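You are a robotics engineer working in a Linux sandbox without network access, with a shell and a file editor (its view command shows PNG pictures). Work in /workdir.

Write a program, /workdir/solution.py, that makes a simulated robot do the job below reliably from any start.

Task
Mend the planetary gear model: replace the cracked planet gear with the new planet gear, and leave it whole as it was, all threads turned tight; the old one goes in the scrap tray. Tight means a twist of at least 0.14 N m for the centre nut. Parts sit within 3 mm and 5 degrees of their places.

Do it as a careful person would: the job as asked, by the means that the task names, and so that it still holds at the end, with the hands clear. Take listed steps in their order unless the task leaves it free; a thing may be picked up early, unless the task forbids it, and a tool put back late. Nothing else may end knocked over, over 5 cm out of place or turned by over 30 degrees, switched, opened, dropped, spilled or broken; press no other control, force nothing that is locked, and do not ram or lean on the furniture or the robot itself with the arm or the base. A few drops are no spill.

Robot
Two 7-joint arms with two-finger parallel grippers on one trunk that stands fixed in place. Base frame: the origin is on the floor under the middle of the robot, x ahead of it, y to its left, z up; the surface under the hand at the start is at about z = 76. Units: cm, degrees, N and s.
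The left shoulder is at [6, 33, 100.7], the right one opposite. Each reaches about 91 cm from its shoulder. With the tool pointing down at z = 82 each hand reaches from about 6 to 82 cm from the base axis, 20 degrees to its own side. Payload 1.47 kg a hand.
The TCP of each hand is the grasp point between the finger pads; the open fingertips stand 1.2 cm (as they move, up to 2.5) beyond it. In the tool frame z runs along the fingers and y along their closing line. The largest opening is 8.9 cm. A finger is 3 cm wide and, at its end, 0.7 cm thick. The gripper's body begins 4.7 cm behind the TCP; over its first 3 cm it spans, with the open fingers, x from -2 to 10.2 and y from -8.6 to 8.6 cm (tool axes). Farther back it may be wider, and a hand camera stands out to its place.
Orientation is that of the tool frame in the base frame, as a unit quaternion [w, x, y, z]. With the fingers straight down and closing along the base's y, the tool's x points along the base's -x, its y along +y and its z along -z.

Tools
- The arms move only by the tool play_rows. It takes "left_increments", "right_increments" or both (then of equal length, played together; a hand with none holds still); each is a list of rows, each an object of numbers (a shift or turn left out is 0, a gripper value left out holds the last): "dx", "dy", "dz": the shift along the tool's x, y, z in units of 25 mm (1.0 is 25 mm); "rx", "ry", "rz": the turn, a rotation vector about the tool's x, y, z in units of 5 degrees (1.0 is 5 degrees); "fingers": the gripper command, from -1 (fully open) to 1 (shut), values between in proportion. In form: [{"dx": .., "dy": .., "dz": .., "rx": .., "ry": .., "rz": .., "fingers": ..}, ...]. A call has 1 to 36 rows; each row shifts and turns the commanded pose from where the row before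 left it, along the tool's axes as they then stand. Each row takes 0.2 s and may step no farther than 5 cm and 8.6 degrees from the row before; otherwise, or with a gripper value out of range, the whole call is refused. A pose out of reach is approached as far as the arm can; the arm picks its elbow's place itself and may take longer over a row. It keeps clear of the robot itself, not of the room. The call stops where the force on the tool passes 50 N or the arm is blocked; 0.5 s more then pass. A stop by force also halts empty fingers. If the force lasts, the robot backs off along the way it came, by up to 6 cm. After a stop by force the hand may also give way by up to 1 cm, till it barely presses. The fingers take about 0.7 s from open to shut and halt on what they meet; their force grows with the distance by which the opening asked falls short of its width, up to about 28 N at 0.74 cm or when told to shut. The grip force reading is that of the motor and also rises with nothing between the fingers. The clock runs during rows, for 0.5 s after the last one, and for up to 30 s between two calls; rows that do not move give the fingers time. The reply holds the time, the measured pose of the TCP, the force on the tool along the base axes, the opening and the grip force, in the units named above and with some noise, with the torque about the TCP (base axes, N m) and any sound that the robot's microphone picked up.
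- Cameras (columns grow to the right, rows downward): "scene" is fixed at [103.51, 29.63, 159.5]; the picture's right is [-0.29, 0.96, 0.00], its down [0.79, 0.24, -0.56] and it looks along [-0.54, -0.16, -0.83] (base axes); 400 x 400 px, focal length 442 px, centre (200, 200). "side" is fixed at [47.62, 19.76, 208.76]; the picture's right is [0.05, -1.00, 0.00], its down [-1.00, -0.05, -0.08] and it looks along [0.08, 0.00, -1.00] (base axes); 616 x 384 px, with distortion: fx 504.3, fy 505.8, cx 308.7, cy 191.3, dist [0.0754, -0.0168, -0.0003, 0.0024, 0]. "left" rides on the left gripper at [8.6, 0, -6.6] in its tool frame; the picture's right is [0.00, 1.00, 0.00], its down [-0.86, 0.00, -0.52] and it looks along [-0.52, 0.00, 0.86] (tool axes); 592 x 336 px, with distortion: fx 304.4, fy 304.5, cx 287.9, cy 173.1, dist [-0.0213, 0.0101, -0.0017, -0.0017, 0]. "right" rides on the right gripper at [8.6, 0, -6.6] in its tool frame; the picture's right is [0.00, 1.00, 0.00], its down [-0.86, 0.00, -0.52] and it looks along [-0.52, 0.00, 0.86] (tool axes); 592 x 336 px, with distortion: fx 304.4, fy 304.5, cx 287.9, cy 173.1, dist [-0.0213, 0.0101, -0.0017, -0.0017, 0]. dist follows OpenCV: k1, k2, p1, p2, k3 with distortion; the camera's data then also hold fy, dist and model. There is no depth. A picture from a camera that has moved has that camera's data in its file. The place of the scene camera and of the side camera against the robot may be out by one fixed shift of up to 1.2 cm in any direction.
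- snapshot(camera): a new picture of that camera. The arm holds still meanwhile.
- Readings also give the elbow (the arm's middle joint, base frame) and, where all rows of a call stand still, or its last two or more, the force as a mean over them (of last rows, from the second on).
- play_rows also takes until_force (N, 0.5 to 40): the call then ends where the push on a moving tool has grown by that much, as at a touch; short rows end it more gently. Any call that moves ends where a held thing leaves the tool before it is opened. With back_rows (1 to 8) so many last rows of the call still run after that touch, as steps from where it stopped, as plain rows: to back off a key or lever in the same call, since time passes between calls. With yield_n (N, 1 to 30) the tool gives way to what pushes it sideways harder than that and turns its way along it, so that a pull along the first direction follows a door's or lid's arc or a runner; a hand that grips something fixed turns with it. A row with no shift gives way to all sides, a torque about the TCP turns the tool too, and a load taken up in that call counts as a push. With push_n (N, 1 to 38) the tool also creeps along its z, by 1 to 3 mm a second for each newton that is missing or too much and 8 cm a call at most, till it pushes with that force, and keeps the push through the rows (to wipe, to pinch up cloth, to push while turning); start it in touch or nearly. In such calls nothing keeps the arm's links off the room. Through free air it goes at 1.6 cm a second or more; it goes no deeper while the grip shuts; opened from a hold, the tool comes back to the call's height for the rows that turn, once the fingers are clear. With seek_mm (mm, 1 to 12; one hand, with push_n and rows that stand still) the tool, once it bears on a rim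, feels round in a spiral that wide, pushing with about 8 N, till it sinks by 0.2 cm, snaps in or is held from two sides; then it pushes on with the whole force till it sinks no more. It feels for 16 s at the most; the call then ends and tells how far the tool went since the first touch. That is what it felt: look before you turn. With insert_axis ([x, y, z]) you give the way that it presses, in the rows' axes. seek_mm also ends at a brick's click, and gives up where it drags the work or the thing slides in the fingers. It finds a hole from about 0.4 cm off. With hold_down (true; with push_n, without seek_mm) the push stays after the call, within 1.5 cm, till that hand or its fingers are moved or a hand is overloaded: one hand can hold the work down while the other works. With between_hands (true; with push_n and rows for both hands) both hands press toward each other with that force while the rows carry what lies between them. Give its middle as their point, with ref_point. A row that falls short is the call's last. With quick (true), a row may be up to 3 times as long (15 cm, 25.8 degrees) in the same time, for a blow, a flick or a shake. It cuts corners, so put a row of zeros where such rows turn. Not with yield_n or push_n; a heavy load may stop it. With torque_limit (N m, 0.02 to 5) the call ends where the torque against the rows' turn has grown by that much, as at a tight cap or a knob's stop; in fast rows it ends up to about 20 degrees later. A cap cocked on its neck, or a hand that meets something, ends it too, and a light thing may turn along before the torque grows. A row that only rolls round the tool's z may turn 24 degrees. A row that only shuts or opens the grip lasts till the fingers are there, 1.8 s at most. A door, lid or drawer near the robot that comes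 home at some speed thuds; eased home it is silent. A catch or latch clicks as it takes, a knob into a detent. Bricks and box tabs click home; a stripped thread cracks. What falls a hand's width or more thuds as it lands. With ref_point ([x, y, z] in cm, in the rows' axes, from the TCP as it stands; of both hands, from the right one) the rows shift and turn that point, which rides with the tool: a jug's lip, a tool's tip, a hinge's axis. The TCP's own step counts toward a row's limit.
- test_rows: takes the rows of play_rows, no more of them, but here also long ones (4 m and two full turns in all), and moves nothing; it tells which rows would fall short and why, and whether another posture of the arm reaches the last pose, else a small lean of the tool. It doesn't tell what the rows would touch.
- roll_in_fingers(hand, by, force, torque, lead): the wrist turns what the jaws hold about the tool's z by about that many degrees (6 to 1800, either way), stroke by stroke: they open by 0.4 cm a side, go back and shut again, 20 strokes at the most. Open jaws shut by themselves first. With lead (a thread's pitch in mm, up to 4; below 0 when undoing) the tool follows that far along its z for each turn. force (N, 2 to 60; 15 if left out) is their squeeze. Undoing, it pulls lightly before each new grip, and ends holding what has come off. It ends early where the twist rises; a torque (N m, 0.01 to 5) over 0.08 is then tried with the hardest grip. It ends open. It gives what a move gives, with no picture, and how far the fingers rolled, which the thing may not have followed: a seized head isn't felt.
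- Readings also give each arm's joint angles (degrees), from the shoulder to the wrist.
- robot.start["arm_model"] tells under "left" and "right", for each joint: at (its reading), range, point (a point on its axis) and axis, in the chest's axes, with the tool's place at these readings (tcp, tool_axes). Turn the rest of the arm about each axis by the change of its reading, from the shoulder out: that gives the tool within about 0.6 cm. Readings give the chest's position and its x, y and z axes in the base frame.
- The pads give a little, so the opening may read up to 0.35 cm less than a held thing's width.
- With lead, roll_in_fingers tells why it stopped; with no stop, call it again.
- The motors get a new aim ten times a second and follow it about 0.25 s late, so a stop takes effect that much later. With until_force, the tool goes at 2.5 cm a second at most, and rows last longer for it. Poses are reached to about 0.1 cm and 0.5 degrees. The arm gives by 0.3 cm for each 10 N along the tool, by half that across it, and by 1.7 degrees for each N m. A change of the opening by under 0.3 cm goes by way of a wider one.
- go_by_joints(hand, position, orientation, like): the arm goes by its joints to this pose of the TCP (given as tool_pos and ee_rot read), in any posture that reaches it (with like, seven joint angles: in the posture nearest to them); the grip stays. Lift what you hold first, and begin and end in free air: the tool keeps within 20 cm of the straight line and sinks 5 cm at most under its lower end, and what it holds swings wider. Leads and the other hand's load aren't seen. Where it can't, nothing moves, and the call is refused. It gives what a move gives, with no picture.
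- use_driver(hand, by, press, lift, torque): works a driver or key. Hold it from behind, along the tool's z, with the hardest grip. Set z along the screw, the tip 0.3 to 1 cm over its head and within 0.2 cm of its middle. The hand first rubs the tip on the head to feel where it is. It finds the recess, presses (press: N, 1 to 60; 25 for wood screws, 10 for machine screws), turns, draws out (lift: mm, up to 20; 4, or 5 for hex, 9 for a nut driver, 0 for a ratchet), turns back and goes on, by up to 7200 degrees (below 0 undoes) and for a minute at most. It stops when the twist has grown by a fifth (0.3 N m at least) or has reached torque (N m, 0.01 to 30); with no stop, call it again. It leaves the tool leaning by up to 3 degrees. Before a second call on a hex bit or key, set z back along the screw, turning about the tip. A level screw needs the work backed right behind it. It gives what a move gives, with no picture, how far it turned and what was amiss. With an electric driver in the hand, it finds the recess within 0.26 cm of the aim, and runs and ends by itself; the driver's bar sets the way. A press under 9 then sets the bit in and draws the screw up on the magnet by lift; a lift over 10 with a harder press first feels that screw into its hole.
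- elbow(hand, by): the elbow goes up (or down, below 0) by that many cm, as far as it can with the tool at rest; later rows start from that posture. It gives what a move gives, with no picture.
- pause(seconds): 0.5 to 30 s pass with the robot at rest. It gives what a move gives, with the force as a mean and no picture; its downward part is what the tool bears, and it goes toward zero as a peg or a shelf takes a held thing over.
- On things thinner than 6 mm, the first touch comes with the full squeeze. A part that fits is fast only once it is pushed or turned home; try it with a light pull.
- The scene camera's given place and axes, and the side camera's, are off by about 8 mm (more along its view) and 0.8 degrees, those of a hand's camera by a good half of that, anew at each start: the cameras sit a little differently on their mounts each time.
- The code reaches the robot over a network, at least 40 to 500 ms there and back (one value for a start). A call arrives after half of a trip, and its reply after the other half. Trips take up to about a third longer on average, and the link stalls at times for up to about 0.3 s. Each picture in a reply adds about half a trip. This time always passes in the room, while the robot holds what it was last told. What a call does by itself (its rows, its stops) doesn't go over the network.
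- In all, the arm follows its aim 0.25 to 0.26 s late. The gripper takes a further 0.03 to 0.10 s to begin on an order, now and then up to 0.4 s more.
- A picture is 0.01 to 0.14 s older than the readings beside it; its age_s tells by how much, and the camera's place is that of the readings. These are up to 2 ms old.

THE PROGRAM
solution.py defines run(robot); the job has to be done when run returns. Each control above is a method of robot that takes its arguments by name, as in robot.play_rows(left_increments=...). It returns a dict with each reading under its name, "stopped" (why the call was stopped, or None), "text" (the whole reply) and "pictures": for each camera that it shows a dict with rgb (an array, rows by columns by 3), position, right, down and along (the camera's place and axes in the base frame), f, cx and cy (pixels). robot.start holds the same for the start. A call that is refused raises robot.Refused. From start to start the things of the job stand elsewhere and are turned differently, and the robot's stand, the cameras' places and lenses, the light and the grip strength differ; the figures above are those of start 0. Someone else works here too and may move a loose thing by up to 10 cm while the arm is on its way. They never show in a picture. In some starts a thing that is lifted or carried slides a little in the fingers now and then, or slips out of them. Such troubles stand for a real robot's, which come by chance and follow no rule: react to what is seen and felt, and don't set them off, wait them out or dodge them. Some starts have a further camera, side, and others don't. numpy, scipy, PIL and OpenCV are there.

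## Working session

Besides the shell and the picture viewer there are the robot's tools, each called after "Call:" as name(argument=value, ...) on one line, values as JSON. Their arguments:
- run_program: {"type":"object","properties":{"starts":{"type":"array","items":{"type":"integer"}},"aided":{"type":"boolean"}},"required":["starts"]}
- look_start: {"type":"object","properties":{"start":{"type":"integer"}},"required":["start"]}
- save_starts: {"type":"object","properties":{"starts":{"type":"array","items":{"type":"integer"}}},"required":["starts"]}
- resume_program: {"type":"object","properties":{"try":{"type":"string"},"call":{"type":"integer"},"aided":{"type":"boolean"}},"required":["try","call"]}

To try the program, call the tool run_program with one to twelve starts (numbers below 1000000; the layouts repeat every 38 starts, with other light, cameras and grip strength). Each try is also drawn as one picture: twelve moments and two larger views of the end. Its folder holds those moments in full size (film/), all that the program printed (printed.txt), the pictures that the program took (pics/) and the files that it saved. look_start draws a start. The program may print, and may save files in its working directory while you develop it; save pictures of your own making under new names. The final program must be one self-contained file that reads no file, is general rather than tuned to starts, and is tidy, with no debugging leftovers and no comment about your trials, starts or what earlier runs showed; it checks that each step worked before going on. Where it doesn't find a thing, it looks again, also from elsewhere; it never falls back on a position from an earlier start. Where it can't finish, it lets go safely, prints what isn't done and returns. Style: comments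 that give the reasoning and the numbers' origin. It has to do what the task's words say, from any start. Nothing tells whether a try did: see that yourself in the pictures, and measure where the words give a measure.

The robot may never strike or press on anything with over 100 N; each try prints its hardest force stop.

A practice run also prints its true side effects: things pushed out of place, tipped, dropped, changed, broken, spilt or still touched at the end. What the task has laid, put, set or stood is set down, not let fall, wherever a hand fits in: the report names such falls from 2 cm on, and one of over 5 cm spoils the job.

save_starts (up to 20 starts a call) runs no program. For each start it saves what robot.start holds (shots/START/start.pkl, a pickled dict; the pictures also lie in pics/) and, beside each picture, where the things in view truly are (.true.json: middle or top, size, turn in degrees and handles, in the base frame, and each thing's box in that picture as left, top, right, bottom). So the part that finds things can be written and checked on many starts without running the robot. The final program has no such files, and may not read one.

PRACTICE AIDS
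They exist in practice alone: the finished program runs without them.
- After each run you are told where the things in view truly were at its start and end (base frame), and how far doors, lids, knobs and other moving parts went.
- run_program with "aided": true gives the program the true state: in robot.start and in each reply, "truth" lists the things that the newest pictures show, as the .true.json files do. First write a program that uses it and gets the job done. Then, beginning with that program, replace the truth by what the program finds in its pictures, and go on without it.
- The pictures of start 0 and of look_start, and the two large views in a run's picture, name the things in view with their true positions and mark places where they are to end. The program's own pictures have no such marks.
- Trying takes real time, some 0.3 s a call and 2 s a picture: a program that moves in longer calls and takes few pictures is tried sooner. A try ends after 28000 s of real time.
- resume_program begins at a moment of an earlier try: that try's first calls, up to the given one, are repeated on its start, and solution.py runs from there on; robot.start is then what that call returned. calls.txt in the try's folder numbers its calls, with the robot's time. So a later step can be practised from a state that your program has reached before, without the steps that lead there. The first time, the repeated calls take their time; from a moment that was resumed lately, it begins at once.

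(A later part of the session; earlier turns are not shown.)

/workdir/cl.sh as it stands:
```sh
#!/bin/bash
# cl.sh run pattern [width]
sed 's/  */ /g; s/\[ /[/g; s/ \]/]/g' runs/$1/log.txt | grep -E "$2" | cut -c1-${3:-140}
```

```bash
cd /workdir && cat dev/a3_job.py
```

```text
# ---------------------------------------------------------------------------
# Handling
# ---------------------------------------------------------------------------

UP = np.array([0.0, 0.0, 1.0])
# The thread: M8, right-handed; from tight, the nut comes free after 6.2 turns.
PITCH, THREAD_LENGTH = 0.125, 0.77
# Aiming this much too low presses on the nut with about 8 N. The board is loose and
# weighs only 8 N; without the press it would turn and wander along with the nut.
PRESS = 0.5
# The task asks for 0.14 N m. The twist rises to 0.2 over the thread's last 30 degrees,
# which is how the nut is found, and beyond that steeply.
TIGHT = 0.23
# Shifts along x and y, and turns (cm at the part's key), for a part that does not slip on.
NUDGES = [np.zeros(3)] * 2 + [size * sign * way for size in (0.06, 0.12, 0.18)
                              for way in np.eye(3)[::-1] for sign in (1, -1)]
# The fingers open this much wider than what they are to take.
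SLACK = 1.3
# The hand leans about its closing line from 25 degrees with the camera down to 50 with it up;
# beyond that the camera or the wrist would come within 2 cm of the table.
LEANS = np.arange(-25, 51, 5)


def hand_points(width, slack):
    """The outside of fingertips, fingers, knuckles, gripper body and wrist (tool frame), with margins."""
    def patch(x0, x1, y0, y1, z, spacing):
        x, y = np.meshgrid(np.arange(x0, x1 + 0.01, spacing), np.arange(y0, y1 + 0.01, spacing))
        half = np.c_[x.ravel(), y.ravel(), np.full(x.size, z)]
        return np.vstack([half, half * [1, -1, 1]])
    tip, opening = fingertip(width), width + slack
    return np.vstack([patch(-1.6, 1.6, width / 2 + 0.2, opening / 2 + 1.0, tip, 0.2),
                      patch(-1.6, 1.6, opening / 2 + 0.9, opening / 2 + 1.7, tip - 0.8, 0.2),
                      patch(-2.0, 2.0, width / 2 + 0.3, opening / 2 + 4.5, tip - 4.2, 0.5),
                      patch(-2.5, 11.0, 0, 9.0, -4.7, 0.5),
                      *(np.c_[circle(2 + 0.45 * back), np.full(48, -back)] for back in range(8, 27))])


def righting_lean(grasp):
    """The lean that brings a part held like this nearest to upright, and the tilt that is left."""
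    tilts = [grasp.carried_by(Body(None, np.zeros(3), tool_axes(0, lean_towards(180, angle)))).tilt
             for angle in LEANS]
    return LEANS[np.argmin(tilts)], min(tilts)


class Job:
    def __init__(self, robot):
        self.arm, self.other_arm = Arm(robot, "left"), Arm(robot, "right")
        self.scene = Scene(robot, self.arm)
        self.model = self.scene.model
        self.as_found = self.first_sight = None
        self.tried = []  # the hand poses since the last good grip
        self.touches = 0  # how often the held part has met something on its way
        self.nut_tight = False
        self.to_do = [("getting ready", self.get_ready), ("surveying", self.survey), *self.steps()]

    # -- planning ----------------------------------------------------------

    def overlap(self, part, width, p, R):
        """How much higher the open hand would have to be to clear all but this part."""
        hand = p + hand_points(width, SLACK) @ R.T
        return max((self.scene.top_over(hand, part) - hand[:, 2]).max(), 0)

    def times_tried(self, p, yaw):
        return sum(flat_distance(p, old_p) < 0.5 and abs(wrap(yaw - old_yaw, 180)) < 25
                   for old_p, old_yaw, _ in self.tried)

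    def best_pose(self, part, poses, preferred_yaw):
        """Of the hand poses (p, yaw, lean) that the arm allows, a clear one near this yaw."""
        arm = self.arm

        def cost(pose):
            p, yaw, lean = pose
            R = tool_axes(yaw, lean)
            return (1e5 * (abs(yaw - arm.middle_yaw(p)) > arm.ROLL) + 1e4 * (not arm.reaches(p, R))
                    + 1e3 * min(self.overlap(part, part.width, p, R), 5)
                    + 150 * self.times_tried(p, yaw) + abs(yaw - preferred_yaw))

        poses = [(p, arm.middle_yaw(p) + wrap(yaw - arm.middle_yaw(p)), lean) for p, yaw, lean in poses]
        note("   pose cost", round(min(map(cost, poses))))  # dev
        return min(poses, key=cost)

    def grip_pose(self, part, body):
        arm = self.arm
        angle = arm.lean_to_reach(body.p + (part.tip + fingertip(part.width)) * UP)
        poses = []
        for yaw in body.yaw + part.grip_yaw + np.arange(0, 360, part.grip_period):
            # A lean is about the closing line, and brings a corner of the 3 cm wide fingertip lower.
            lean, corner = lean_towards(yaw + 180, angle), 1.5 * unit(angle)[1]
            closing = yaw + (90 if abs(wrap(yaw + 90 - body.yaw, 120)) < 1 else -90)
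            tip = body.p + part.tip * UP + corner * (UP - unit(yaw)) + part.off_centre * unit(closing)
            poses.append((tip - fingertip(part.width) * tool_axes(yaw, lean)[:, 2], yaw, lean))
        middle = arm.middle_yaw(body.p)
        if angle or part is CRANK:
            preferred = middle
        elif part.shape is GEAR and flat_distance(body.p, self.model.axis) < RING_RADIUS:
            preferred = middle + wrap(bearing(self.model.axis - body.p) - middle)
        elif part is NUT and self.model.is_on_shaft(part, body):
            preferred = middle - arm.ROLL
        else:
            preferred = arm.yaw
        return self.best_pose(part, poses, preferred)

    def is_hemmed_in(self, part, body):
        """Whether something leaves no room for the usual grip on a part that is off its shaft."""
        p, yaw, lean = self.grip_pose(part, body)
        return (not self.model.is_on_shaft(part, body)
                and self.overlap(part, part.width, p, tool_axes(yaw, lean)) > 0.1)

    def rescue_pose(self, part, body):
        """Hand pose and width for a part that lies awkwardly: clear, deep, and good for righting it."""
        arm, middle, choices = self.arm, body.cloud.mean(0), []
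        yaws = arm.middle_yaw(middle) + np.arange(-arm.ROLL, arm.ROLL + 1, 5)
        for yaw, angle, share in product(yaws, (-25, 0, 25), (0.1, 0.3, 0.5, 0.7, 0.9)):
            lean = lean_towards(yaw + 180, angle)
            R = tool_axes(yaw, lean)
            cloud = (body.cloud - middle) @ R
            aside = cloud[:, 0].min() + share * np.ptp(cloud[:, 0])
            _, y, z = cloud[np.abs(cloud[:, 0] - aside) < 1.8].T
            width = np.ptp(y) + 0.2
            # The fingertips go to its middle or a gear's radius deep, and 0.8 cm more where there is room.
            depth = min(z.mean(), z.min() + 2.2) + 0.8
            p = middle + R @ [aside, (y.min() + y.max()) / 2, depth - fingertip(width)]
            lift = self.overlap(part, width, p - 0.15 * UP, R) if width < 7.6 else np.inf
            if lift < 1.4 and arm.reaches(p, R):
                tilt = righting_lean(body.seen_from(Body(None, p, R)))[1]
                # A grip that is wider than it need be is askew, and would turn the part.
                cost = (300 * max(lift - 0.8, 0) + 10 * (lift + abs(aside)) + 8 * width + tilt
                        + 40 * self.times_tried(p, yaw))
                choices.append((cost, (p + lift * UP, yaw, lean), width))
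        if not choices:
            raise Unfinished(f"the fingers cannot get at the {part.name}")
        note("   rescue cost", round(min(choice[0] for choice in choices)))  # dev
        return min(choices, key=lambda choice: choice[0])[1:]

    def placing_pose(self, target, period, preferred_yaw):
        """The hand pose that brings the held part to the target, turned by any multiple of period."""
        grasp, poses = self.scene.grasp, []
        for turn in np.arange(0, 360, period):
            R = rot_z(turn) @ target.R @ grasp.R.T
            poses.append((target.p - R @ grasp.p, *yaw_and_lean(R)))
        return self.best_pose(self.scene.held, poses, preferred_yaw)

    # -- picking -----------------------------------------------------------

    def close_on(self, body, pose, width):
        """From over the body, go down to the pose and shut the fingers."""
        arm, (p, yaw, lean) = self.arm, pose
        self.tried.append(pose)
        self.touches = 0
        above = at_height(p, arm.aim[2])
        arm.go(above, yaw, self.scene.needed_lean(above, lean))
        arm.open_to(width + SLACK)
        arm.go(at_height(p, min(p[2] + np.ptp(body.cloud[:, 2]) + 1, above[2])), yaw, lean, step=2, rest=1)
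        arm.go(p, step=0.4, until_force=6)
        arm.settle()
        arm.open_to(0)
        note("grip", arm.p, round(yaw), lean.round(), "w", round(width, 2), arm.width, "F", arm.reading("force"))  # dev

    def pick_fallen(self, part, body):
        arm, scene = self.arm, self.scene
        scene.fallen.add(part)
        scene.hover(body.cloud.mean(0))
        self.close_on(body, *self.rescue_pose(part, body))
        if arm.is_empty:
            raise Mishap(f"the fingers missed the {part.name}")
        scene.held, scene.grasp = part, scene.loose.pop(part).seen_from(arm.tool)
        self.ease_up()
        self.draw_off()

    def ease_up(self):
        """Lift a little and let go if there is a load: the fingers or the part have caught the model."""
        arm, part, low = self.arm, self.scene.held, self.arm.aim
        arm.move(low + 1.2 * UP, step=0.2, rest=4)
        note("   ease up", arm.reading("force"), arm.width)  # dev
        # A part weighs under 0.3 N; lifting one edge of the board takes 4 N.
        if np.linalg.norm(arm.reading("force")) > 2.5:
            arm.move(low, step=0.2)
            self.release()
            raise Mishap(f"the {part.name} is caught")

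    def pick(self, part, body):
        arm, scene = self.arm, self.scene
        in_model = flat_distance(body.p, self.model.axis) < RING_RADIUS
        self.close_on(body, self.grip_pose(part, body), part.width)
        # The nut may be caught on its lobes, which are 0.3 cm wider than its flats.
        if abs(arm.width - part.width) > 0.35:
            if not arm.is_empty and not in_model:
                scene.fallen.add(part)
            raise Mishap(f"the fingers missed the {part.name}")
        self.tried.clear()
        if part is NUT and self.model.is_on_shaft(part, body):
            body = self.unscrew(body)
        # While the part still rests on something, its height is known and one view fixes the rest.
        view = scene.look()
        tilt = 1.5 if in_model else 0.05
        closing = view.tool.R[:, 1]
        centred = body.p + closing * ((view.tool.p - body.p) @ closing) * (part is not SPIDER)
        body = fit_body(view, Body(part.shape, centred, body.R), [0.2, 0.2, 0.01, tilt, tilt, 5],
                        scene.others(part))[0]
        scene.held, scene.grasp = part, body.seen_from(view.tool)
        self.first_sight = self.seen_in_hand(view)
        note("   grasp", scene.grasp.p.round(2), "share", round(self.first_sight[1], 2), "tilt", round(body.tilt, 1), "off axis", ((body.p - self.model.seat(part).p) @ view.tool.R).round(2) if in_model else "")  # dev
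        dev_overlay("grasp " + part.name, view, [body], scene.others(part))  # dev
        scene.loose.pop(part, None)
        if part in self.model.mounted:
            self.model.mounted.remove(part)
        self.draw_off()

    def held_body(self):
        return self.scene.grasp.carried_by(self.arm.tool)

    def draw_off(self):
        """Lift the held part off its shaft, if any, never pulling as hard as the board weighs (8 N)."""
        arm, part, body = self.arm, self.scene.held, self.held_body()
        if flat_distance(body.p, self.model.axis) > RING_RADIUS:
            return
        on_shaft, low = self.model.is_on_shaft(part, body), arm.aim[2]
        if on_shaft and body.tilt > 1.5:
            # The crank sags towards its handle, and would bind if it were drawn off like that.
            spin, pivot = np.degrees(np.cross(body.R[:, 2], UP)), body.p + 0.6 * UP
            arm.go(pivot + rot_vec(spin) @ (arm.aim - pivot), None, arm.lean + spin[:2], turn=2)
        shaft = PIN_TOP if part.shape is GEAR else POST_TOP
        top = low + max(self.model.table + shaft + 0.4 - body.cloud[:, 2].min(), 0.1)
        for _ in range(6):
            if arm.move(at_height(arm.aim, top), step=0.4, until_force=5):
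                break
            self.check_width()
            # The arm gives by 0.015 cm for each newton sideways, so this takes the side load off.
            arm.play([{}] * 3)
            arm.go(arm.aim + 0.015 * arm.reading("force") * [1, 1, 0])
        else:
            raise Mishap(f"the {part.name} does not come off")
        if on_shaft and not self.is_free(part):
            self.push_down(low)
            self.release()
            raise Mishap(f"the {part.name} binds on its shaft")

    def is_free(self, part):
        """Feel sideways: the sun and the carrier weigh too little to be felt if they have come along."""
        arm, start = self.arm, self.arm.aim
        # Only a move away from the post cannot be followed by the carrier turning.
        way = bearing(self.held_body().p - self.model.axis) if part.shape is GEAR else arm.yaw + 90
        # The board slides at about 5 N.
        free = arm.move(start + 1.5 * unit(way), step=0.2, until_force=2.5)
        self.check_width()
        note("   free", part.name, free, (arm.p - start).round(2))  # dev
        if not free:
            arm.go(start, step=0.2)
        return free

    def check_width(self):
        if self.arm.is_empty:
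            raise Mishap("the part has left the fingers")

    def seen_in_hand(self, view):
        """Where the held part's outline lies in the picture, and the share of it found."""
        expected = self.scene.grasp.carried_by(view.tool)
        body, share = fit_body(view, expected, [0.2, 0.2, 0.2, 4, 4, 4])
        dev_overlay("in hand", view, [body])  # dev
        rim = expected.shape.edges(1e3 * UP)[0]
        return view.project(body.to_base(rim)), share

    def check_grasp(self, view):
        """A slide along the line of sight hardly shows, so any slide calls for a fresh grip."""
        self.check_width()
        pixels, share = self.seen_in_hand(view)
        slide = np.linalg.norm(pixels - self.first_sight[0], axis=1).mean()
        note("   slide px", round(slide, 2), "share", round(share, 2), "w", self.arm.width)  # dev
        if slide > 2 or share < 0.7 * self.first_sight[1]:  # 2 px are 0.08 cm
            raise Mishap(f"the {self.scene.held.name} has slid in the fingers")

    # -- putting down ------------------------------------------------------

    def carry(self, p, yaw, lean, floor=0.0):
        """Bring the hand over p, keeping low so that a part that slips out cannot fall far."""
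        arm, scene, table_map = self.arm, self.scene, self.scene.map
        part = scene.held
        # The hand cuts corners by about 0.5 cm; it keeps 0.75 off sideways and at least 1.2 above.
        relief = self.model.table + 1.2 + 2.5 * min(self.touches, 3) + np.maximum(
            cv2.dilate(table_map.relief(scene.others(part)), disk(3)), floor)
< truncated lines 283-371 >
... seat = self.arm, self.model.seat(part)
        middle = arm.middle_yaw(seat.p)
        if part is NEW_GEAR:
            preferred = middle + wrap(bearing(self.model.axis - seat.p) - middle)
        else:
            preferred = middle + arm.ROLL if part is NUT else arm.yaw
        p, yaw, lean = self.placing_pose(seat, part.period, preferred)
        if np.linalg.norm(lean) > 6 or abs(yaw - middle) > arm.ROLL:
            raise Mishap(f"the {part.name} needs another grip")
        return p, yaw, lean

    def push_down(self, z):
        """Go down to z gently; a side load from a chamfer stops the hand too, so it tries on."""
        arm = self.arm
        for _ in range(4):
            before = arm.p[2]
            if arm.move(at_height(arm.aim, z), step=0.25, until_force=4):
                break
            self.check_width()
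            if before - arm.p[2] < 0.05:
                break
        return arm.p[2] - z

    def slip_on(self, part, rest_height):
        """Lower the held part over its shaft, stage by stage, until it rests at that height."""
        arm, scene = self.arm, self.scene
        heights = [entry + 0.2 for entry in part.entries] + [rest_height - 0.15]
        p, yaw, lean = self.seating_pose(part)
        self.carry(p, yaw, lean)
        arm.go(p + (heights[0] + 0.3 - part.seat) * UP, step=0.5, rest=2, until_force=5)
        view = scene.look()
        self.check_grasp(view)
        scene.track_model(view)
        p, yaw, lean = self.seating_pose(part)
        for stage, (upper, lower) in enumerate(zip(heights, heights[1:])):
            # The first stage is a round hole. Once on its pin, the gear can only turn.
            guided = part is NEW_GEAR and stage > 0
            for dx, dy, turn in NUDGES:
                if (turn and stage == 0) or ((dx or dy) and guided):
                    continue
                start = at_height(arm.aim, p[2]) if guided else p + [dx, dy, 0]
                arm.go(start + (upper - part.seat) * UP, yaw + np.degrees(turn / part.key), lean, rest=1)
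                if not guided:
                    arm.settle()
                short = self.push_down(p[2] + lower - part.seat)
                note("   stage", part.name, stage, np.round([dx, dy, turn], 2), "short", round(short, 2), "off(tool)", ((arm.p - p) @ arm.R)[:2].round(2), "F", arm.reading("force") @ arm.R.round())  # dev
                if short < 0.27:
                    break
            else:
                if part is CRANK and stage > 0:
                    # The sun may have jumped a tooth, which shows only in its hexagon, half a flat on.
                    state = self.model.state
                    state[Model.SUN] += 30 * np.sign((self.as_found - state)[Model.SUN])
                raise Mishap(f"the {part.name} does not go on")

    def mount(self, part):
        self.slip_on(part, part.seat)
        turn = (self.as_found - self.model.state)[Model.SUN]
        if part is CRANK and abs(turn) > 1.5:
            # Turning the crank back to where it stood brings all the gears back with it.
            # It goes 3.5 degrees beyond and returns, to take up its play on the hexagon.
            yaw = self.arm.yaw + turn
            for beyond in (3.5 * np.sign(turn), 0):
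                self.arm.go(None, yaw + beyond, turn=2, rest=2, torque_limit=0.15)
            self.model.state += Model.TRAIN * turn / Model.TRAIN[Model.SUN]
        self.release()

    def remesh(self, part, body, lift):
        """Turn a gear that rests on other teeth, step by step, until it goes down between them."""
        arm = self.arm
        if part is SUN_GEAR:
            # Closing on the hexagon turns the sun to the angle that it ought to have.
            body = Body(SUN, body.p, self.model.state[3] + self.model.state[Model.SUN])
        self.close_on(body, self.grip_pose(part, body), part.width)
        start, yaw = arm.aim, arm.yaw
        for turn in sorted(range(-12, 13, 3), key=abs):
            arm.go(start + 0.15 * UP, yaw + turn, rest=1)
            short = self.push_down(start[2] - lift - 0.15)
            note("   remesh", turn, round(short, 2))  # dev
            if short < 0.4:
                break
        arm.open_to(part.width + SLACK)
        self.scene.rise()

    # -- the nut -----------------------------------------------------------

    def turn_nut(self, yaw, turn=23.0, **options):
        """Turn the gripped nut to this yaw, pressing on it and following the thread."""
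        arm, start, before = self.arm, self.arm.aim, self.arm.yaw
        arm.go(start - PRESS * UP, step=0.25)
        through = arm.move(arm.aim + PITCH * (yaw - before) / 360 * UP, yaw, turn=turn, **options)
        note("   turned", round(before), round(arm.yaw), "w", arm.width, "F", arm.reading("force"), "M", arm.reading("moment")[2], "dp", (arm.p - start).round(2))  # dev
        arm.go(start + PITCH * (arm.yaw - before) / 360 * UP, step=0.25)
        self.check_nut()
        return through

    def regrip_nut(self, direction):
        """Open, turn back by whole flats as far as the wrist allows, and grip again.

        Returns the torque sensor's reading with the fingers open.
        """
        arm, axis = self.arm, self.model.axis
        limit = arm.middle_yaw(axis) - direction * arm.ROLL
        yaw = limit + direction * ((direction * (arm.yaw - limit)) % 60)
        arm.open_to(NUT.width + SLACK)
        arm.go(at_height(axis, arm.aim[2]), yaw, (0, 0), turn=23)
        arm.settle()
        zero = arm.twist(1)
        arm.open_to(0)
        self.check_nut()
        return zero

    def nut_is_free(self):
        """A light pull: the nut either comes along or is held by the thread."""
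        arm, low = self.arm, self.arm.aim
        free = arm.move(low + 0.5 * UP, step=0.1, until_force=3)
        self.check_nut()
        arm.go(low)
        note("   pull", free)  # dev
        return free

    def check_nut(self):
        if abs(self.arm.width - NUT.width) > 0.45:
            raise Mishap("the nut has left the fingers")

    def unscrew(self, body):
        """Undo the gripped nut until it is free. Returns its body, still in the fingers."""
        arm = self.arm
        grasp = body.seen_from(Body(None, arm.aim, tool_axes(arm.yaw)))
        free_at = arm.aim[2] + THREAD_LENGTH - (body.p[2] - self.model.seat(NUT).p[2])
        self.nut_tight = False
        self.turn_nut(arm.yaw + 40, turn=4)
        for _ in range(12):
            self.turn_nut(arm.middle_yaw(body.p) + arm.ROLL)
            if arm.aim[2] > free_at - 2 * PITCH and self.nut_is_free():
                return grasp.carried_by(arm.tool)
            self.regrip_nut(1)
        raise Mishap("the nut does not come off")

    def screw_on(self, part):
        arm, scene = self.arm, self.scene
        self.slip_on(part, part.seat + THREAD_LENGTH + 0.05)
        end = arm.middle_yaw(self.model.axis) - arm.ROLL
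        for _ in range(3):
            self.push_down(arm.aim[2] - 0.2)
            self.turn_nut(max(arm.yaw - 90, end), turn=15)
            free = self.nut_is_free()
            if not free:
                break
        note("   nut height", (self.held_body().p - self.model.seat(NUT).p).round(2))  # dev
        # Three quarter turns take it down by 0.1 cm at the most.
        if self.held_body().p[2] < self.model.seat(NUT).p[2] + THREAD_LENGTH - 0.45:
            # After a fall it may be upside down, and that way round it slides over the thread.
            scene.grasp = scene.grasp.turned_over()
            scene.fallen.add(NUT)
            raise Mishap("the nut is upside down")
        if free:
            raise Mishap("the nut's thread does not catch")
        scene.held, scene.loose[NUT] = None, self.model.seat(NUT)
        self.run_down()

    def run_down(self):
        """Screw the nut down its thread, stroke by stroke, and tighten it."""
        arm = self.arm
        end = arm.middle_yaw(self.model.axis) - arm.ROLL
        zeros = []
        for stroke in range(16):
            if stroke > 1:
                # The board follows the grip, so this also takes it back to where it stood.
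                self.model.state[:2] += np.clip((self.as_found - self.model.state)[:2], -0.07, 0.07)
            zeros.append(self.regrip_nut(-1))
            # One call of 36 rows at 7 degrees; from 0.1 N m the hand then stops 10 degrees short of tight.
            limit = np.clip(0.1 + np.mean(zeros) - arm.twist(2), 0.05, 0.15)
            if self.turn_nut(max(arm.yaw - 240, end + 45), turn=7, torque_limit=float(limit)):
                continue
            if self.tighten(np.mean(zeros)):
                arm.open_to(NUT.width + SLACK)
                self.scene.rise()
                return
        raise Mishap("the nut does not come tight")

    def tighten(self, zero):
        """Turn on in small steps, feeling the twist; False if it does not build up."""
        arm, start = self.arm, self.arm.aim
        arm.go(start - PRESS * UP, step=0.25)
        twists = [0.0]
        for _ in range(28):
            arm.go(None, arm.yaw - (1.0 if max(twists) > 0.15 else 2.0))
            twists.append(arm.twist(2) - zero)
            if twists[-1] > TIGHT:
                twists[-1] = arm.twist(4) - zero
            note("   twist", round(arm.yaw, 1), round(twists[-1], 3))  # dev
            if twists[-1] > TIGHT or (len(twists) > 12 and max(twists) < 0.1):
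                break
        arm.go(start, step=0.25)
        self.nut_tight = max(twists[-1], np.mean(twists[-5:]) + 0.05) > TIGHT
        return self.nut_tight

    # -- the steps ---------------------------------------------------------

    def back_off(self):
        """After a mishap: keep a part that is still held, else open; then go straight up."""
        arm, scene = self.arm, self.scene
        arm.play([{}] * 3)
        if scene.held and arm.is_empty:
            scene.fallen.add(scene.held)
            scene.loose[scene.held], scene.held = self.held_body(), None
        if scene.held:
            self.draw_off()
        else:
            arm.open_to(max(arm.width + 0.8, 4))
            scene.rise()

    def let_go(self):
        """Put down whatever is held, in a free place or else right below, and take the hand away."""
        arm, scene = self.arm, self.scene
        with suppress(Mishap, Unfinished):
            self.back_off()
            if scene.held:
                self.park(scene.held)
        with suppress(Mishap):
            if scene.held:
                arm.move(at_height(arm.aim, self.model.table + 2.5), step=0.25, until_force=3)
                self.release()
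            scene.rise()
            arm.go(arm.aim + 6 * UP, None, scene.needed_lean(arm.aim + 6 * UP))

    def attempt(self, what, step):
        """Repeat the step until it says that all is well."""
        note("=====", what, "t", self.arm.reply["time_s"])  # dev
        upset = False
        for _ in range(12):
            try:
                if upset:
                    self.back_off()
                upset = False
                if step():
                    return
            except Mishap as mishap:
                print(f"While {what}: {mishap}; trying again.")
                note("MISHAP", what, mishap)  # dev
                upset = True
        raise Unfinished(f"{what} did not succeed")

    def bring(self, part, put, arrived):
        """Take the part and put it; whether a fresh look then shows that it has arrived."""
        scene = self.scene
        if scene.held:
            self.park(scene.held)
        # Drawing a part off can lift the gears next to it out of mesh.
        raised = put == self.mount and CRANK not in self.model.mounted and scene.raised_gear()
        if raised:
            self.remesh(*raised)
            return False
        if part not in scene.fallen:
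            far_end = scene.locate(TRAY) if part is OLD_GEAR else scene.loose.get(part)
            scene.map_table((self.model.axis + far_end.p) / 2 if far_end else self.model.axis)
        body = scene.locate(part)
        if arrived(part, body):
            return True
        if part in scene.fallen or self.is_hemmed_in(part, body):
            self.pick_fallen(part, body)
            self.park(part)
            return False
        self.pick(part, body)
        put(part)
        return arrived(part, scene.locate(part))

    def is_parked(self, part, body):
        return part not in self.scene.fallen and flat_distance(body.p, self.model.axis) > 12

    def is_scrapped(self, part, body):
        return self.scene.is_in_tray(body.p, margin=1)

    def is_mounted(self, part, body):
        return part in self.model.mounted and (part is not NUT or self.nut_tight)

    def get_ready(self):
        # The right hand starts over the work area, so it moves to its own side first.
        self.other_arm.unwind(self.other_arm.shoulder + [30, -3, 10])
        self.arm.unwind(self.arm.shoulder + HOME)
        return True

    def survey(self):
        scene = self.scene
        scene.survey()
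        self.as_found = self.model.state.copy()
        scene.locate(TRAY)
        scene.locate(NEW_GEAR)
        scene.map_table(self.model.axis + 18 * unit(0))
        return True

    def steps(self):
        """The repair: what each step is, and a function that tells whether it has been done."""
        def bring(part, put, arrived):
            return lambda: self.bring(part, put, arrived)

        scrap = bring(OLD_GEAR, self.scrap, self.is_scrapped)
        stack = sorted((NUT, COLLAR, CRANK, SPIDER), key=lambda part: part in self.scene.fallen)
        return [*((f"taking the {part.name} off", bring(part, self.park, self.is_parked))
                  for part in stack),
                ("scrapping the cracked gear", scrap),
                *((f"putting the {part.name} on", bring(part, self.mount, self.is_mounted))
                  for part in (NEW_GEAR, SPIDER, CRANK, COLLAR)),
                ("screwing the nut on", bring(NUT, self.screw_on, self.is_mounted)),
                ("checking that the cracked gear is still in the tray", scrap)]

    def work(self):
        while self.to_do:
            self.attempt(*self.to_do[0])
            del self.to_do[0]

    def mend(self):
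        try:
            self.work()
        except Unfinished as reason:
            # A small part that has fallen in between the gears is covered by the spider and the crank.
            if not (self.scene.fallen & {NUT, COLLAR} and SPIDER in self.model.mounted):
                raise
            print(f"Opening the model first, because {reason}.")
            self.to_do = self.steps()
            self.work()


def run(robot):
    dev_start(robot)  # dev
    job = Job(robot)
    try:
        job.mend()
    except Unfinished as reason:
        print(f"Stopped because {reason}.")
    finally:
        job.let_go()
        undone = "; ".join(what for what, _ in job.to_do)
        print(f"Not done: {undone}." if undone else "The gear model is mended.")
    dev_end(job)  # dev
```

```bash
cd /workdir && sed -n 280,375p dev/a3_job.py
```

```text
        # The hand cuts corners by about 0.5 cm; it keeps 0.75 off sideways and at least 1.2 above.
        relief = self.model.table + 1.2 + 2.5 * min(self.touches, 3) + np.maximum(
            cv2.dilate(table_map.relief(scene.others(part)), disk(3)), floor)
        points = np.vstack([hand_points(arm.width, 0), scene.grasp.cloud])
        length, angle = flat_distance(p, arm.aim), abs(yaw - arm.yaw) + np.linalg.norm(lean - arm.lean)
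        shares = np.linspace(0, 1, int(max(length / 1.0, angle / 7.5)) + 2)
        poses = [(at_height(arm.aim + share * (p - arm.aim), 0), arm.yaw + share * (yaw - arm.yaw),
                  arm.lean + share * (lean - arm.lean)) for share in shares]
        lowest = []
        for place, *turn in poses:
            hand = place + points @ tool_axes(*turn).T
            lowest.append((table_map.read(relief, hand) - hand[:, 2]).max())
        # The way climbs and sinks by 1.5 cm a row at the most.
        rows_apart = np.abs(np.subtract.outer(np.arange(len(poses)), np.arange(len(poses))))
        heights = np.max(lowest - 1.5 * np.maximum(rows_apart - 1, 0), axis=1)
        note("   carry", np.round(length), round(angle), (heights - self.model.table).round().astype(int)[::3])  # dev
        through = arm.follow([(at_height(place, z), *turn) for (place, *turn), z in zip(poses, heights)])
        self.check_width()
        if not through:
            self.touches += 1
            self.ease_up()
            raise Mishap(f"the hand was stopped on its way with the {part.name}")

    def release(self):
        arm, scene = self.arm, self.scene
        part = scene.held
        scene.held, scene.loose[part] = None, self.held_body()
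        arm.open_to(arm.width + SLACK)
        scene.rise()

    def set_down(self, p):
        """Go down until the held part touches, which it should do with the hand at p."""
        arm = self.arm
        if arm.aim[2] > p[2] + 1.5:
            arm.go(p + 1.5 * UP, step=0.5, rest=1, until_force=5)
        if arm.move(p - 1.5 * UP, step=0.15, until_force=3):
            raise Mishap("nothing is under the part")
        self.check_width()
        note("   touch", round(arm.p[2] - p[2], 2))  # dev
        self.release()

    def upright_pose(self, part, spot):
        # The crank goes back one way round only, so it is laid down the way it sits in the model.
        seated = self.model.seat(part).R
        target = Body(part.shape, spot - at_height(seated @ part.shape.middle, 0) * (part is CRANK), seated)
        turned_as_seated = yaw_and_lean(target.R @ self.scene.grasp.R.T)[0]
        middle = self.arm.middle_yaw(spot)
        preferred = middle + wrap(turned_as_seated - middle) if part is CRANK else self.arm.yaw
        return self.placing_pose(target, 15, preferred)

    def righting_pose(self, part, spot):
        """Leans a part that was taken up askew towards upright; let go, it tips onto its base."""
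        arm, grasp, poses = self.arm, self.scene.grasp, []
        angle = righting_lean(grasp)[0]
        for yaw in arm.middle_yaw(spot) + np.arange(-150, 151, 30):
            lean = lean_towards(yaw + 180, angle)
            cloud = grasp.cloud @ tool_axes(yaw, lean).T
            poses.append((spot - at_height(cloud.mean(0), cloud[:, 2].min()), yaw, lean))
        return self.best_pose(part, poses, arm.middle_yaw(spot) + 60)

    def park(self, part):
        spot = self.scene.parking_spot(part)
        p, yaw, lean = (self.righting_pose if part in self.scene.fallen else self.upright_pose)(part, spot)
        note("   park", spot.round(1), round(yaw), lean.round())  # dev
        self.carry(p, yaw, lean)
        self.set_down(p)

    def scrap(self, part):
        arm, scene = self.arm, self.scene
        for _ in range(3):
            tray = scene.loose[TRAY]
            # The tray has 2.6 cm to spare around the gear; 1.5 of them may save a lean.
            spot = tray.p + TRAY_FLOOR * UP
            if arm.lean_to_reach(spot + 8 * UP):
                spot = spot - 1.5 * unit(arm.azimuth(spot))
            p, yaw, lean = self.placing_pose(Body(part.shape, spot, 0), 15, arm.yaw)
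            if arm.lean_to_reach(p + 4 * UP):
                yaw, lean = arm.middle_yaw(p), scene.needed_lean(p + 4 * UP)
                p = at_height(spot - tool_axes(yaw, lean) @ scene.grasp.p, p[2])
            self.carry(p, yaw, lean, floor=TRAY.shape.height)
            seen = scene.recognise(scene.look(), TRAY, tray.p, 10)
            if seen is None:
                break
            scene.loose[TRAY] = seen
            if flat_distance(seen.p, tray.p) < 0.7:
                return self.set_down(p)
        raise Mishap("the scrap tray is not where it was")

    # -- mounting ----------------------------------------------------------

    def seating_pose(self, part):
        arm, seat = self.arm, self.model.seat(part)
        middle = arm.middle_yaw(seat.p)
        if part is NEW_GEAR:
            preferred = middle + wrap(bearing(self.model.axis - seat.p) - middle)
        else:
```

```bash
cd /workdir && for s in 125 126 135; do echo "#### $s"; ./cl.sh 039_start$s "=====|MISHAP|STOP|DROP|rescue|examined|park|right|ease|grip " 150 | tail -50; done
```

```text
#### 125
 examined crank collar [64.8 19. 77.] [64.62 18.88 79.17] tilt 90 score 0.79
 rescue cost 70
grip [64.5 18.91 81.51] 11 [-0. 0.] w 2.34 2.33 F [-0.2 -0.1 0.4]
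 ease up [0.4 0.2 0.8] 2.33
 park [70.3 22.7 76.] 171 [-8. -49.]
 examined crank collar [70.1 23.5 77.] [70.17 23.61 75.98] tilt 2 score 0.93
===== taking the sun crank off t 436.8
grip [56.81 15.95 85.31] 149 [-0. -0.] w 2.46 2.48 F [0.2 0.3 0.2]
 park [54.3 31.2 76.] 149 [-1. -3.]
DROP sun crank dist 2.1 height 11.3 [55.36 17.59 90.12]
MISHAP taking the sun crank off dropped on purpose
 examined sun crank [62.5 14.2 79.1] [65.83 13.23 78.84] tilt 143 score 0.79
 rescue cost 120
grip [63.05 13.46 82.57] 1 [-0. 0.] w 2.48 1.59 F [0.2 1.3 0.2]
 ease up [-0.4 0. -0.2] 1.59
 park [54.3 31.2 76.] 238 [42. -27.]
 examined sun crank [53.1 32.9 77.] [51.79 29.99 77.21] tilt 88 score 0.77
 rescue cost 74
grip [55.03 34.91 78.6] 180 [0. -0.] w 1.61 1.52 F [0.4 -0.7 0.7]
 ease up [-0.4 -0.7 -0.6] 1.52
 park [54.3 31.2 76.] 238 [42. -27.]
 examined sun crank [55.5 31.9 77.] [57.19 29.57 77.31] tilt 93 score 0.74
 rescue cost 76
grip [54.44 34.55 78.61] 239 [0. -0.] w 1.49 1.56 F [0. -0.2 0.2]
 ease up [0.7 0.1 -0.2] 1.56
 park [54.3 31.2 76.] 238 [42. -27.]
 examined sun crank [55.5 32. 77.] [57.26 29.58 77.33] tilt 93 score 0.7
 examined sun crank [58.1 17.8 80.9] [54.16 18.35 79.44] tilt 85 score 0.0
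 examined sun crank [60.4 16.4 79.7] [54.65 18.2 79.7] tilt 82 score 0.0
 examined sun crank [54.3 31.3 77.4] [57.24 29.57 77.42] tilt 96 score 0.74
 rescue cost 82
grip [54.02 34.22 79.5] 269 [-25. 0.] w 3.3 1.96 F [-2.4 2. 8.]
 ease up [1.1 -0.3 0.2] 1.63
 park [54.3 31.2 76.] 238 [42. -27.]
MISHAP taking the sun crank off nothing is under the part
 park [54.3 31.2 76.] 238 [42. -27.]
MISHAP taking the sun crank off nothing is under the part
 park [54.3 31.2 76.] 238 [42. -27.]
MISHAP taking the sun crank off nothing is under the part
 park [54.3 31.2 76.] 238 [42. -27.]
MISHAP taking the sun crank off nothing is under the part
 park [54.3 31.2 76.] 238 [42. -27.]
MISHAP taking the sun crank off nothing is under the part
 park [54.3 31.2 76.] 238 [42. -27.]
MISHAP taking the sun crank off nothing is under the part
 park [54.3 31.2 76.] 238 [42. -27.]
MISHAP taking the sun crank off nothing is under the part
 park [54.3 31.2 76.] 238 [42. -27.]
MISHAP taking the sun crank off nothing is under the part
 park [54.3 31.2 76.] 238 [42. -27.]
#### 126
 rescue cost 27
grip [63.82 19.88 81.12] 202 [0. -0.] w 2.45 2.61 F [0.8 -0.8 0.4]
 ease up [0.4 0.1 -1.] 2.61
 park [70.1 23. 76.] 231 [0. -0.]
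 examined centre nut [69.9 23. 77.] [70.08 23.02 75.99] tilt 1 score 0.88
===== taking the crank collar off t 344.4
grip [56.86 15.87 86.57] 162 [-0. -0.] w 2.2 2.17 F [0. 0.1 -0.9]
 park [50.6 1.2 76.] 162 [-0. 0.]
DROP crank collar dist 3.4 height 11.1 [55.62 12.66 89.81]
MISHAP taking the crank collar off dropped on purpose
 examined crank collar [54.3 11.8 79.1] [54.3 12.02 79.92] tilt 1 score 0.79
 rescue cost 24
grip [54.26 11.97 82.57] 12 [-0. 0.] w 2.23 2.2 F [-0.4 0.2 0.3]
 ease up [-1.4 -0.8 -0.5] 2.2
 park [50.6 1.2 76.] 205 [0. -0.]
 examined crank collar [50.7 1.2 77.] [50.56 1.25 76.98] tilt 177 score 0.85
===== taking the sun crank off t 472.3
grip [56.83 15.86 85.24] 150 [-0. -0.] w 2.46 2.44 F [0. 0.7 -0.9]
 park [41.8 15.5 76.] 150 [-2. -3.]
DROP sun crank dist 2.9 height 11.2 [54.03 14.89 89.93]
MISHAP taking the sun crank off dropped on purpose
 examined sun crank [60.5 13.2 80.9] [60.68 9.54 81.05] tilt 94 score 0.72
 rescue cost 110
grip [61.76 9.58 82.72] 155 [-0. -0.] w 2.45 2.34 F [2.1 0.5 0.6]
 ease up [0. -0.8 -0.5] 1.19
 park [41.8 15.5 76.] 214 [28. -41.]
 ease up [-0.1 -0.5 0.] 1.19
MISHAP taking the sun crank off the hand was stopped on its way with the sun crank
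 park [41.8 15.5 76.] 214 [28. -41.]
 ease up [0.2 -0.3 -0.6] 1.19
MISHAP taking the sun crank off the hand was stopped on its way with the sun crank
 park [41.8 15.5 76.] 214 [28. -41.]
MISHAP taking the sun crank off the left hand was stopped
 park [41.8 15.5 76.] 214 [28. -41.]
MISHAP taking the sun crank off the left hand was stopped
 park [41.8 15.5 76.] 214 [28. -41.]
MISHAP taking the sun crank off the left hand was stopped
 park [41.8 15.5 76.] 214 [28. -41.]
MISHAP taking the sun crank off the left hand was stopped
 park [41.8 15.5 76.] 214 [28. -41.]
MISHAP taking the sun crank off the left hand was stopped
 park [41.8 15.5 76.] 214 [28. -41.]
MISHAP taking the sun crank off the left hand was stopped
 park [41.8 15.5 76.] 214 [28. -41.]
MISHAP taking the sun crank off the left hand was stopped
 park [41.8 15.5 76.] 214 [28. -41.]
MISHAP taking the sun crank off the left hand was stopped
 park [41.8 15.5 76.] 214 [28. -41.]
MISHAP taking the sun crank off the left hand was stopped
 park [41.8 15.5 76.] 214 [28. -41.]
#### 135
 examined crank collar [64.7 19.3 73.1] [64.22 22.76 81.76] tilt 74 score 0.0
 examined crank collar [48.2 11.9 76.] [48.16 11.89 76.97] tilt 177 score 0.86
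===== taking the sun crank off t 416.1
grip [61.91 21.02 85.17] 149 [-0. -0.] w 2.46 2.42 F [0.1 0. -0.2]
 park [47.1 27.5 76.] 149 [-1. -3.]
DROP sun crank dist 5.2 height 11.3 [56.92 22.17 89.91]
MISHAP taking the sun crank off dropped on purpose
 examined sun crank [56.8 19.4 79.1] [54.33 18.7 80.75] tilt 15 score 0.8
 rescue cost 28
grip [57.64 19.72 83.] 15 [-7. 24.] w 2.04 1.41 F [-0.2 0.1 0.6]
 ease up [0.7 0. 0.5] 1.41
 park [47.1 27.5 76.] 232 [8. -6.]
 examined sun crank [48.1 28.6 77.] [49.54 30.27 76.03] tilt 2 score 0.79
===== taking the spider off t 561.0
grip [61.82 19.77 83.45] 178 [-0. -0.] w 5.94 5.9 F [-0.9 -0.7 3.5]
 park [62.3 3.5 76.] 178 [-0. -0.]
DROP spider dist 6.6 height 9.5 [61.94 14.37 87.85]
MISHAP taking the spider off dropped on purpose
 examined spider [62. 12.6 79.1] [61.99 11.74 78.1] tilt 0 score 0.81
 rescue cost 43
grip [62.18 8.72 80.06] 94 [25. 2.] w 2.88 2.63 F [0.2 0.1 -0.2]
 ease up [0.5 0.5 -0.4] 2.63
 park [62.3 3.5 76.] 62 [22. -12.]
 STOP 682.9 stopped in row 7 (left hand): the held thing left the tool; the commanded pose is now the measured one [] [60.86 0.79 82.33] w 0.0
MISHAP taking the spider off the left hand was stopped
 examined spider [62.2 4.6 77.] [62.33 3.55 76.] tilt 1 score 0.67
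 examined spider [61.5 21.3 84.8] [60.4 20.65 87.41] tilt 32 score 0.0
 examined spider [32.2 -0.4 77.] [29.27 -1.4 79.84] tilt 64 score 0.0
 examined spider [44.2 50.3 77.] [46.28 51.78 79.87] tilt 51 score 0.0
 STOP 810.5 OUT OF REACH ['left hand out of reach, approached as far as the arm can: row 14 (row 14: joint 1 at its end (1 is a'] [65.29 1.59 90.98] w
MISHAP taking the spider off the left hand was stopped
 STOP 813.9 OUT OF REACH ['left hand out of reach, approached as far as the arm can: row 1 (row 1: joint 1 at its end (1 is at '] [65.18 1.7 91.7] w 8
MISHAP taking the spider off the left hand was stopped
 STOP 816.6 OUT OF REACH ['left hand out of reach, approached as far as the arm can: row 1 (row 1: joint 1 at its end (1 is at '] [65.2 1.78 92.26] w 
MISHAP taking the spider off the left hand was stopped
 STOP 819.3 OUT OF REACH ['left hand out of reach, approached as far as the arm can: row 1 (row 1: joint 1 at its end (1 is at '] [65.1 1.78 92.71] w 
MISHAP taking the spider off the left hand was stopped
 STOP 821.9 OUT OF REACH ['left hand out of reach, approached as far as the arm can: row 1 (row 1: joint 1 at its end (1 is at '] [65.13 1.88 93.29] w
MISHAP taking the spider off the left hand was stopped
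 STOP 824.6 OUT OF REACH ['left hand out of reach, approached as far as the arm can: row 1 (row 1: joint 1 at its end (1 is at '] [65.15 1.95 93.71] w
MISHAP taking the spider off the left hand was stopped
 STOP 827.3 OUT OF REACH ['left hand out of reach, approached as far as the arm can: row 1 (row 1: joint 1 at its end (1 is at '] [65.08 2.02 94.05] w
MISHAP taking the spider off the left hand was stopped
 STOP 829.9 OUT OF REACH ['left hand out of reach, approached as far as the arm can: row 1 (row 1: joint 1 at its end (1 is at '] [65. 2.08 94.5] w 8.
MISHAP taking the spider off the left hand was stopped
 STOP 832.6 OUT OF REACH ['left hand out of reach, approached as far as the arm can: row 1 (row 1: joint 1 at its end (1 is at '] [65.06 2.23 94.94] w
MISHAP taking the spider off the left hand was stopped
 STOP 835.3 OUT OF REACH ['left hand out of reach, approached as far as the arm can: row 1 (row 1: joint 1 at its end (1 is at '] [65.08 2.3 95.34] w 
MISHAP taking the spider off the left hand was stopped
 STOP 837.9 OUT OF REACH ['left hand out of reach, approached as far as the arm can: row 1 (row 1: joint 1 at its end (1 is at '] [65.03 2.47 96.05] w
```

```bash
cd /workdir && cat dev/head.py dev/a1_arm.py
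```

```text
"""Replace the cracked planet gear of the planetary gear model.

The left hand does the job and its camera does all the looking. Every thing is
found by matching a solid model of it with the edges in a picture. Lengths are
in cm and angles in degrees. The sizes of the parts were measured on the model.
"""
from contextlib import suppress
from dataclasses import dataclass
from itertools import product

import cv2
import numpy as np
from scipy.spatial.transform import Rotation

NOMINAL_TABLE = 76.0  # as the task gives it; the survey measures it




# ---------------------------------------------------------------------------
# One arm
# ---------------------------------------------------------------------------

class Mishap(Exception):
    """A move went otherwise than planned; its step is begun again."""


class Unfinished(Exception):
    """A step cannot be done."""


def tool_axes(yaw, lean=(0, 0)):
    """Fingers down, turned by yaw (0: camera towards the robot), tipped by a level rotation."""
    return rot_vec([lean[0], lean[1], 0]) @ rot_z(yaw) @ np.diag([-1.0, 1.0, -1.0])


def yaw_and_lean(R):
    axis = np.cross([0, 0, -1], R[:, 2])
    size = np.linalg.norm(axis)
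    lean = axis[:2] * np.degrees(np.arctan2(size, -R[2, 2])) / max(size, 1e-9)
    return bearing(-(rot_vec([-lean[0], -lean[1], 0]) @ R)[:, 0]), lean


def lean_towards(direction, angle):
    """The lean that swings the fingertips out along this bearing."""
    return angle * unit(direction - 90)[:2]


class Arm:
    """Moves one hand. Its aim is a position, a lean and a yaw that counts whole turns."""
    # From the arm model: shoulder to wrist when stretched, and the wrist's place in the tool frame.
    STRETCH, WRIST_ASIDE, WRIST_BEHIND = 64.9, 7.6, 24.7
    # The last joint goes to 175 degrees either way; the rest is margin.
    ROLL = 160

    def __init__(self, robot, hand):
        self.robot, self.hand, self.reply = robot, hand, robot.start
        self.side = 1 if hand == "left" else -1
        self.shoulder = np.add(robot.start["chest position"],
                               robot.start["arm_model"][hand]["point"][0])
        self.resync()

    def reading(self, name):
        return np.array(self.reply[f"{self.hand}_{name}"], float)

    @property
    def p(self):
        return self.reading("tool_pos")

    @property
    def R(self):
        return Rotation.from_quat(np.roll(self.reading("ee_rot"), -1)).as_matrix()

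    @property
    def tool(self):
        return Body(None, self.p, self.R)

    @property
    def width(self):
        return float(self.reading("grip_width"))

    @property
    def is_empty(self):
        """With the fingers told to shut: they are closer than the thinnest part allows."""
        return self.width < 0.45

    @property
    def stray(self):
        """How far the first joint is from the plain posture, in which it points at the hand."""
        return abs(self.reading("joint angles")[0] + self.side * self.azimuth(self.p))

    def azimuth(self, p):
        return bearing(np.subtract(p, self.shoulder))

    def middle_yaw(self, p):
        """The yaw at p with the last joint at zero: the camera is then on the far side."""
        return self.azimuth(p) + 180 * self.side

    def reaches(self, p, R):
        """Whether the stretched arm has 1 cm to spare with the TCP at this pose."""
        x, y, z = (p - self.shoulder) @ R
        return np.hypot(np.hypot(x, y) - self.WRIST_ASIDE, z - self.WRIST_BEHIND) < self.STRETCH - 1

    def lean_to_reach(self, p):
        """The least outward lean that brings p into reach, up to 40 degrees."""
        return next((angle for angle in range(0, 40, 2)
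                     if self.reaches(p, tool_axes(0, lean_towards(self.azimuth(p), angle)))), 40)

    def resync(self):
        """Take the measured pose for the aim; the last joint tells which turn the yaw is in."""
        yaw, self.lean = yaw_and_lean(self.R)
        rough = self.middle_yaw(self.p) + self.side * self.reading("joint angles")[6]
        self.aim, self.yaw = self.p, rough + wrap(yaw - rough)

    def call(self, control, **arguments):
        try:
            self.reply = getattr(self.robot, control)(**arguments)
        except self.robot.Refused as refusal:
            self.resync()
            raise Mishap(f"the robot refused a move ({refusal})") from refusal

    def play(self, rows, **options):
        """Play the rows; False if they ended early."""
        for first in range(0, len(rows), 36):
            self.call("play_rows", **{f"{self.hand}_increments": rows[first:first + 36]}, **options)
            if self.reply["stopped"] or any("out of reach" in key for key in self.reply):
                dev_stop(self)  # dev
                return False
        return True

    def rows_to(self, p, yaw, lean, step, turn):
        angle = abs(yaw - self.yaw) + np.linalg.norm(lean - self.lean)
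        count = int(np.ceil(max(np.linalg.norm(p - self.aim) / step, angle / turn, 1)))
        rows, before = [], tool_axes(self.yaw, self.lean)
        for share in np.arange(1, count + 1) / count:
            after = tool_axes(self.yaw + share * (yaw - self.yaw),
                              self.lean + share * (lean - self.lean))
            shift = before.T @ (p - self.aim) / count / 2.5
            spin = Rotation.from_matrix(before.T @ after).as_rotvec(degrees=True) / 5
            rows.append(dict(zip(("dx", "dy", "dz", "rx", "ry", "rz"), map(float, [*shift, *spin]))))
            before = after
        return rows

    def move(self, p=None, yaw=None, lean=None, step=3.0, turn=8.0, rest=0, **options):
        """Go straight to the pose and stand for `rest` rows; False if stopped on the way."""
        p = self.aim if p is None else np.array(p, float)
        yaw = self.yaw if yaw is None else float(yaw)
        lean = self.lean if lean is None else np.array(lean, float)
        if self.play(self.rows_to(p, yaw, lean, step, turn) + [{}] * rest, **options):
            self.aim, self.yaw, self.lean = p, yaw, lean
            return True
        start, way = self.aim, p - self.aim
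        self.resync()
        if "row's line" in self.reply["text"] and way.any():
            # After a touch the robot's own aim stays on the line of the rows.
            self.aim = start + way * ((self.p - start) @ way) / (way @ way)
        return False

    def go(self, *pose, **options):
        if not self.move(*pose, **options):
            raise Mishap(f"the {self.hand} hand was stopped")

    def follow(self, poses):
        """Go through the poses (p, yaw, lean) without a halt; False if something is touched."""
        rows = []
        for pose in poses:
            rows += self.rows_to(*pose, step=2.5, turn=8.0)
            self.aim, self.yaw, self.lean = pose
        through = self.play(rows, until_force=4)
        if not through:
            self.resync()
        return through

    def settle(self):
        """Trim the command until the hand is within 0.025 cm of its aim; it sticks up to 0.15 off."""
        for _ in range(6):
            aim, miss = self.aim, self.aim - self.p
            if np.hypot(miss[0], miss[1]) < 0.025 and abs(miss[2]) < 0.08:
                break
            self.aim = aim - 0.7 * np.clip(miss, -0.2, 0.2)
            self.go(aim, rest=1)
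        note("   settled", _, (self.p - self.aim).round(2))  # dev

    def open_to(self, width):
        self.play([{"fingers": float(np.clip(1 - 2 * width / 8.9, -1, 1))}])

    def twist(self, readings):
        """Mean torque on the hand about the vertical; one reading is noisy by 0.025 N m."""
        values = []
        for _ in range(readings):
            self.play([{}, {}])
            values.append(self.reading("moment")[2])
        return float(np.mean(values))

    def unwind(self, p):
        """Go by the joints to the plain posture, with the elbow over the line to the hand."""
        turn = Rotation.from_matrix(tool_axes(self.middle_yaw(p)))
        self.call("go_by_joints", hand=self.hand, position=[float(v) for v in p],
                  orientation=np.roll(turn.as_quat(), 1).tolist(),
                  like=[-self.side * self.azimuth(p), 0, 0, 100, 0, 90, 0])
        self.resync()
```

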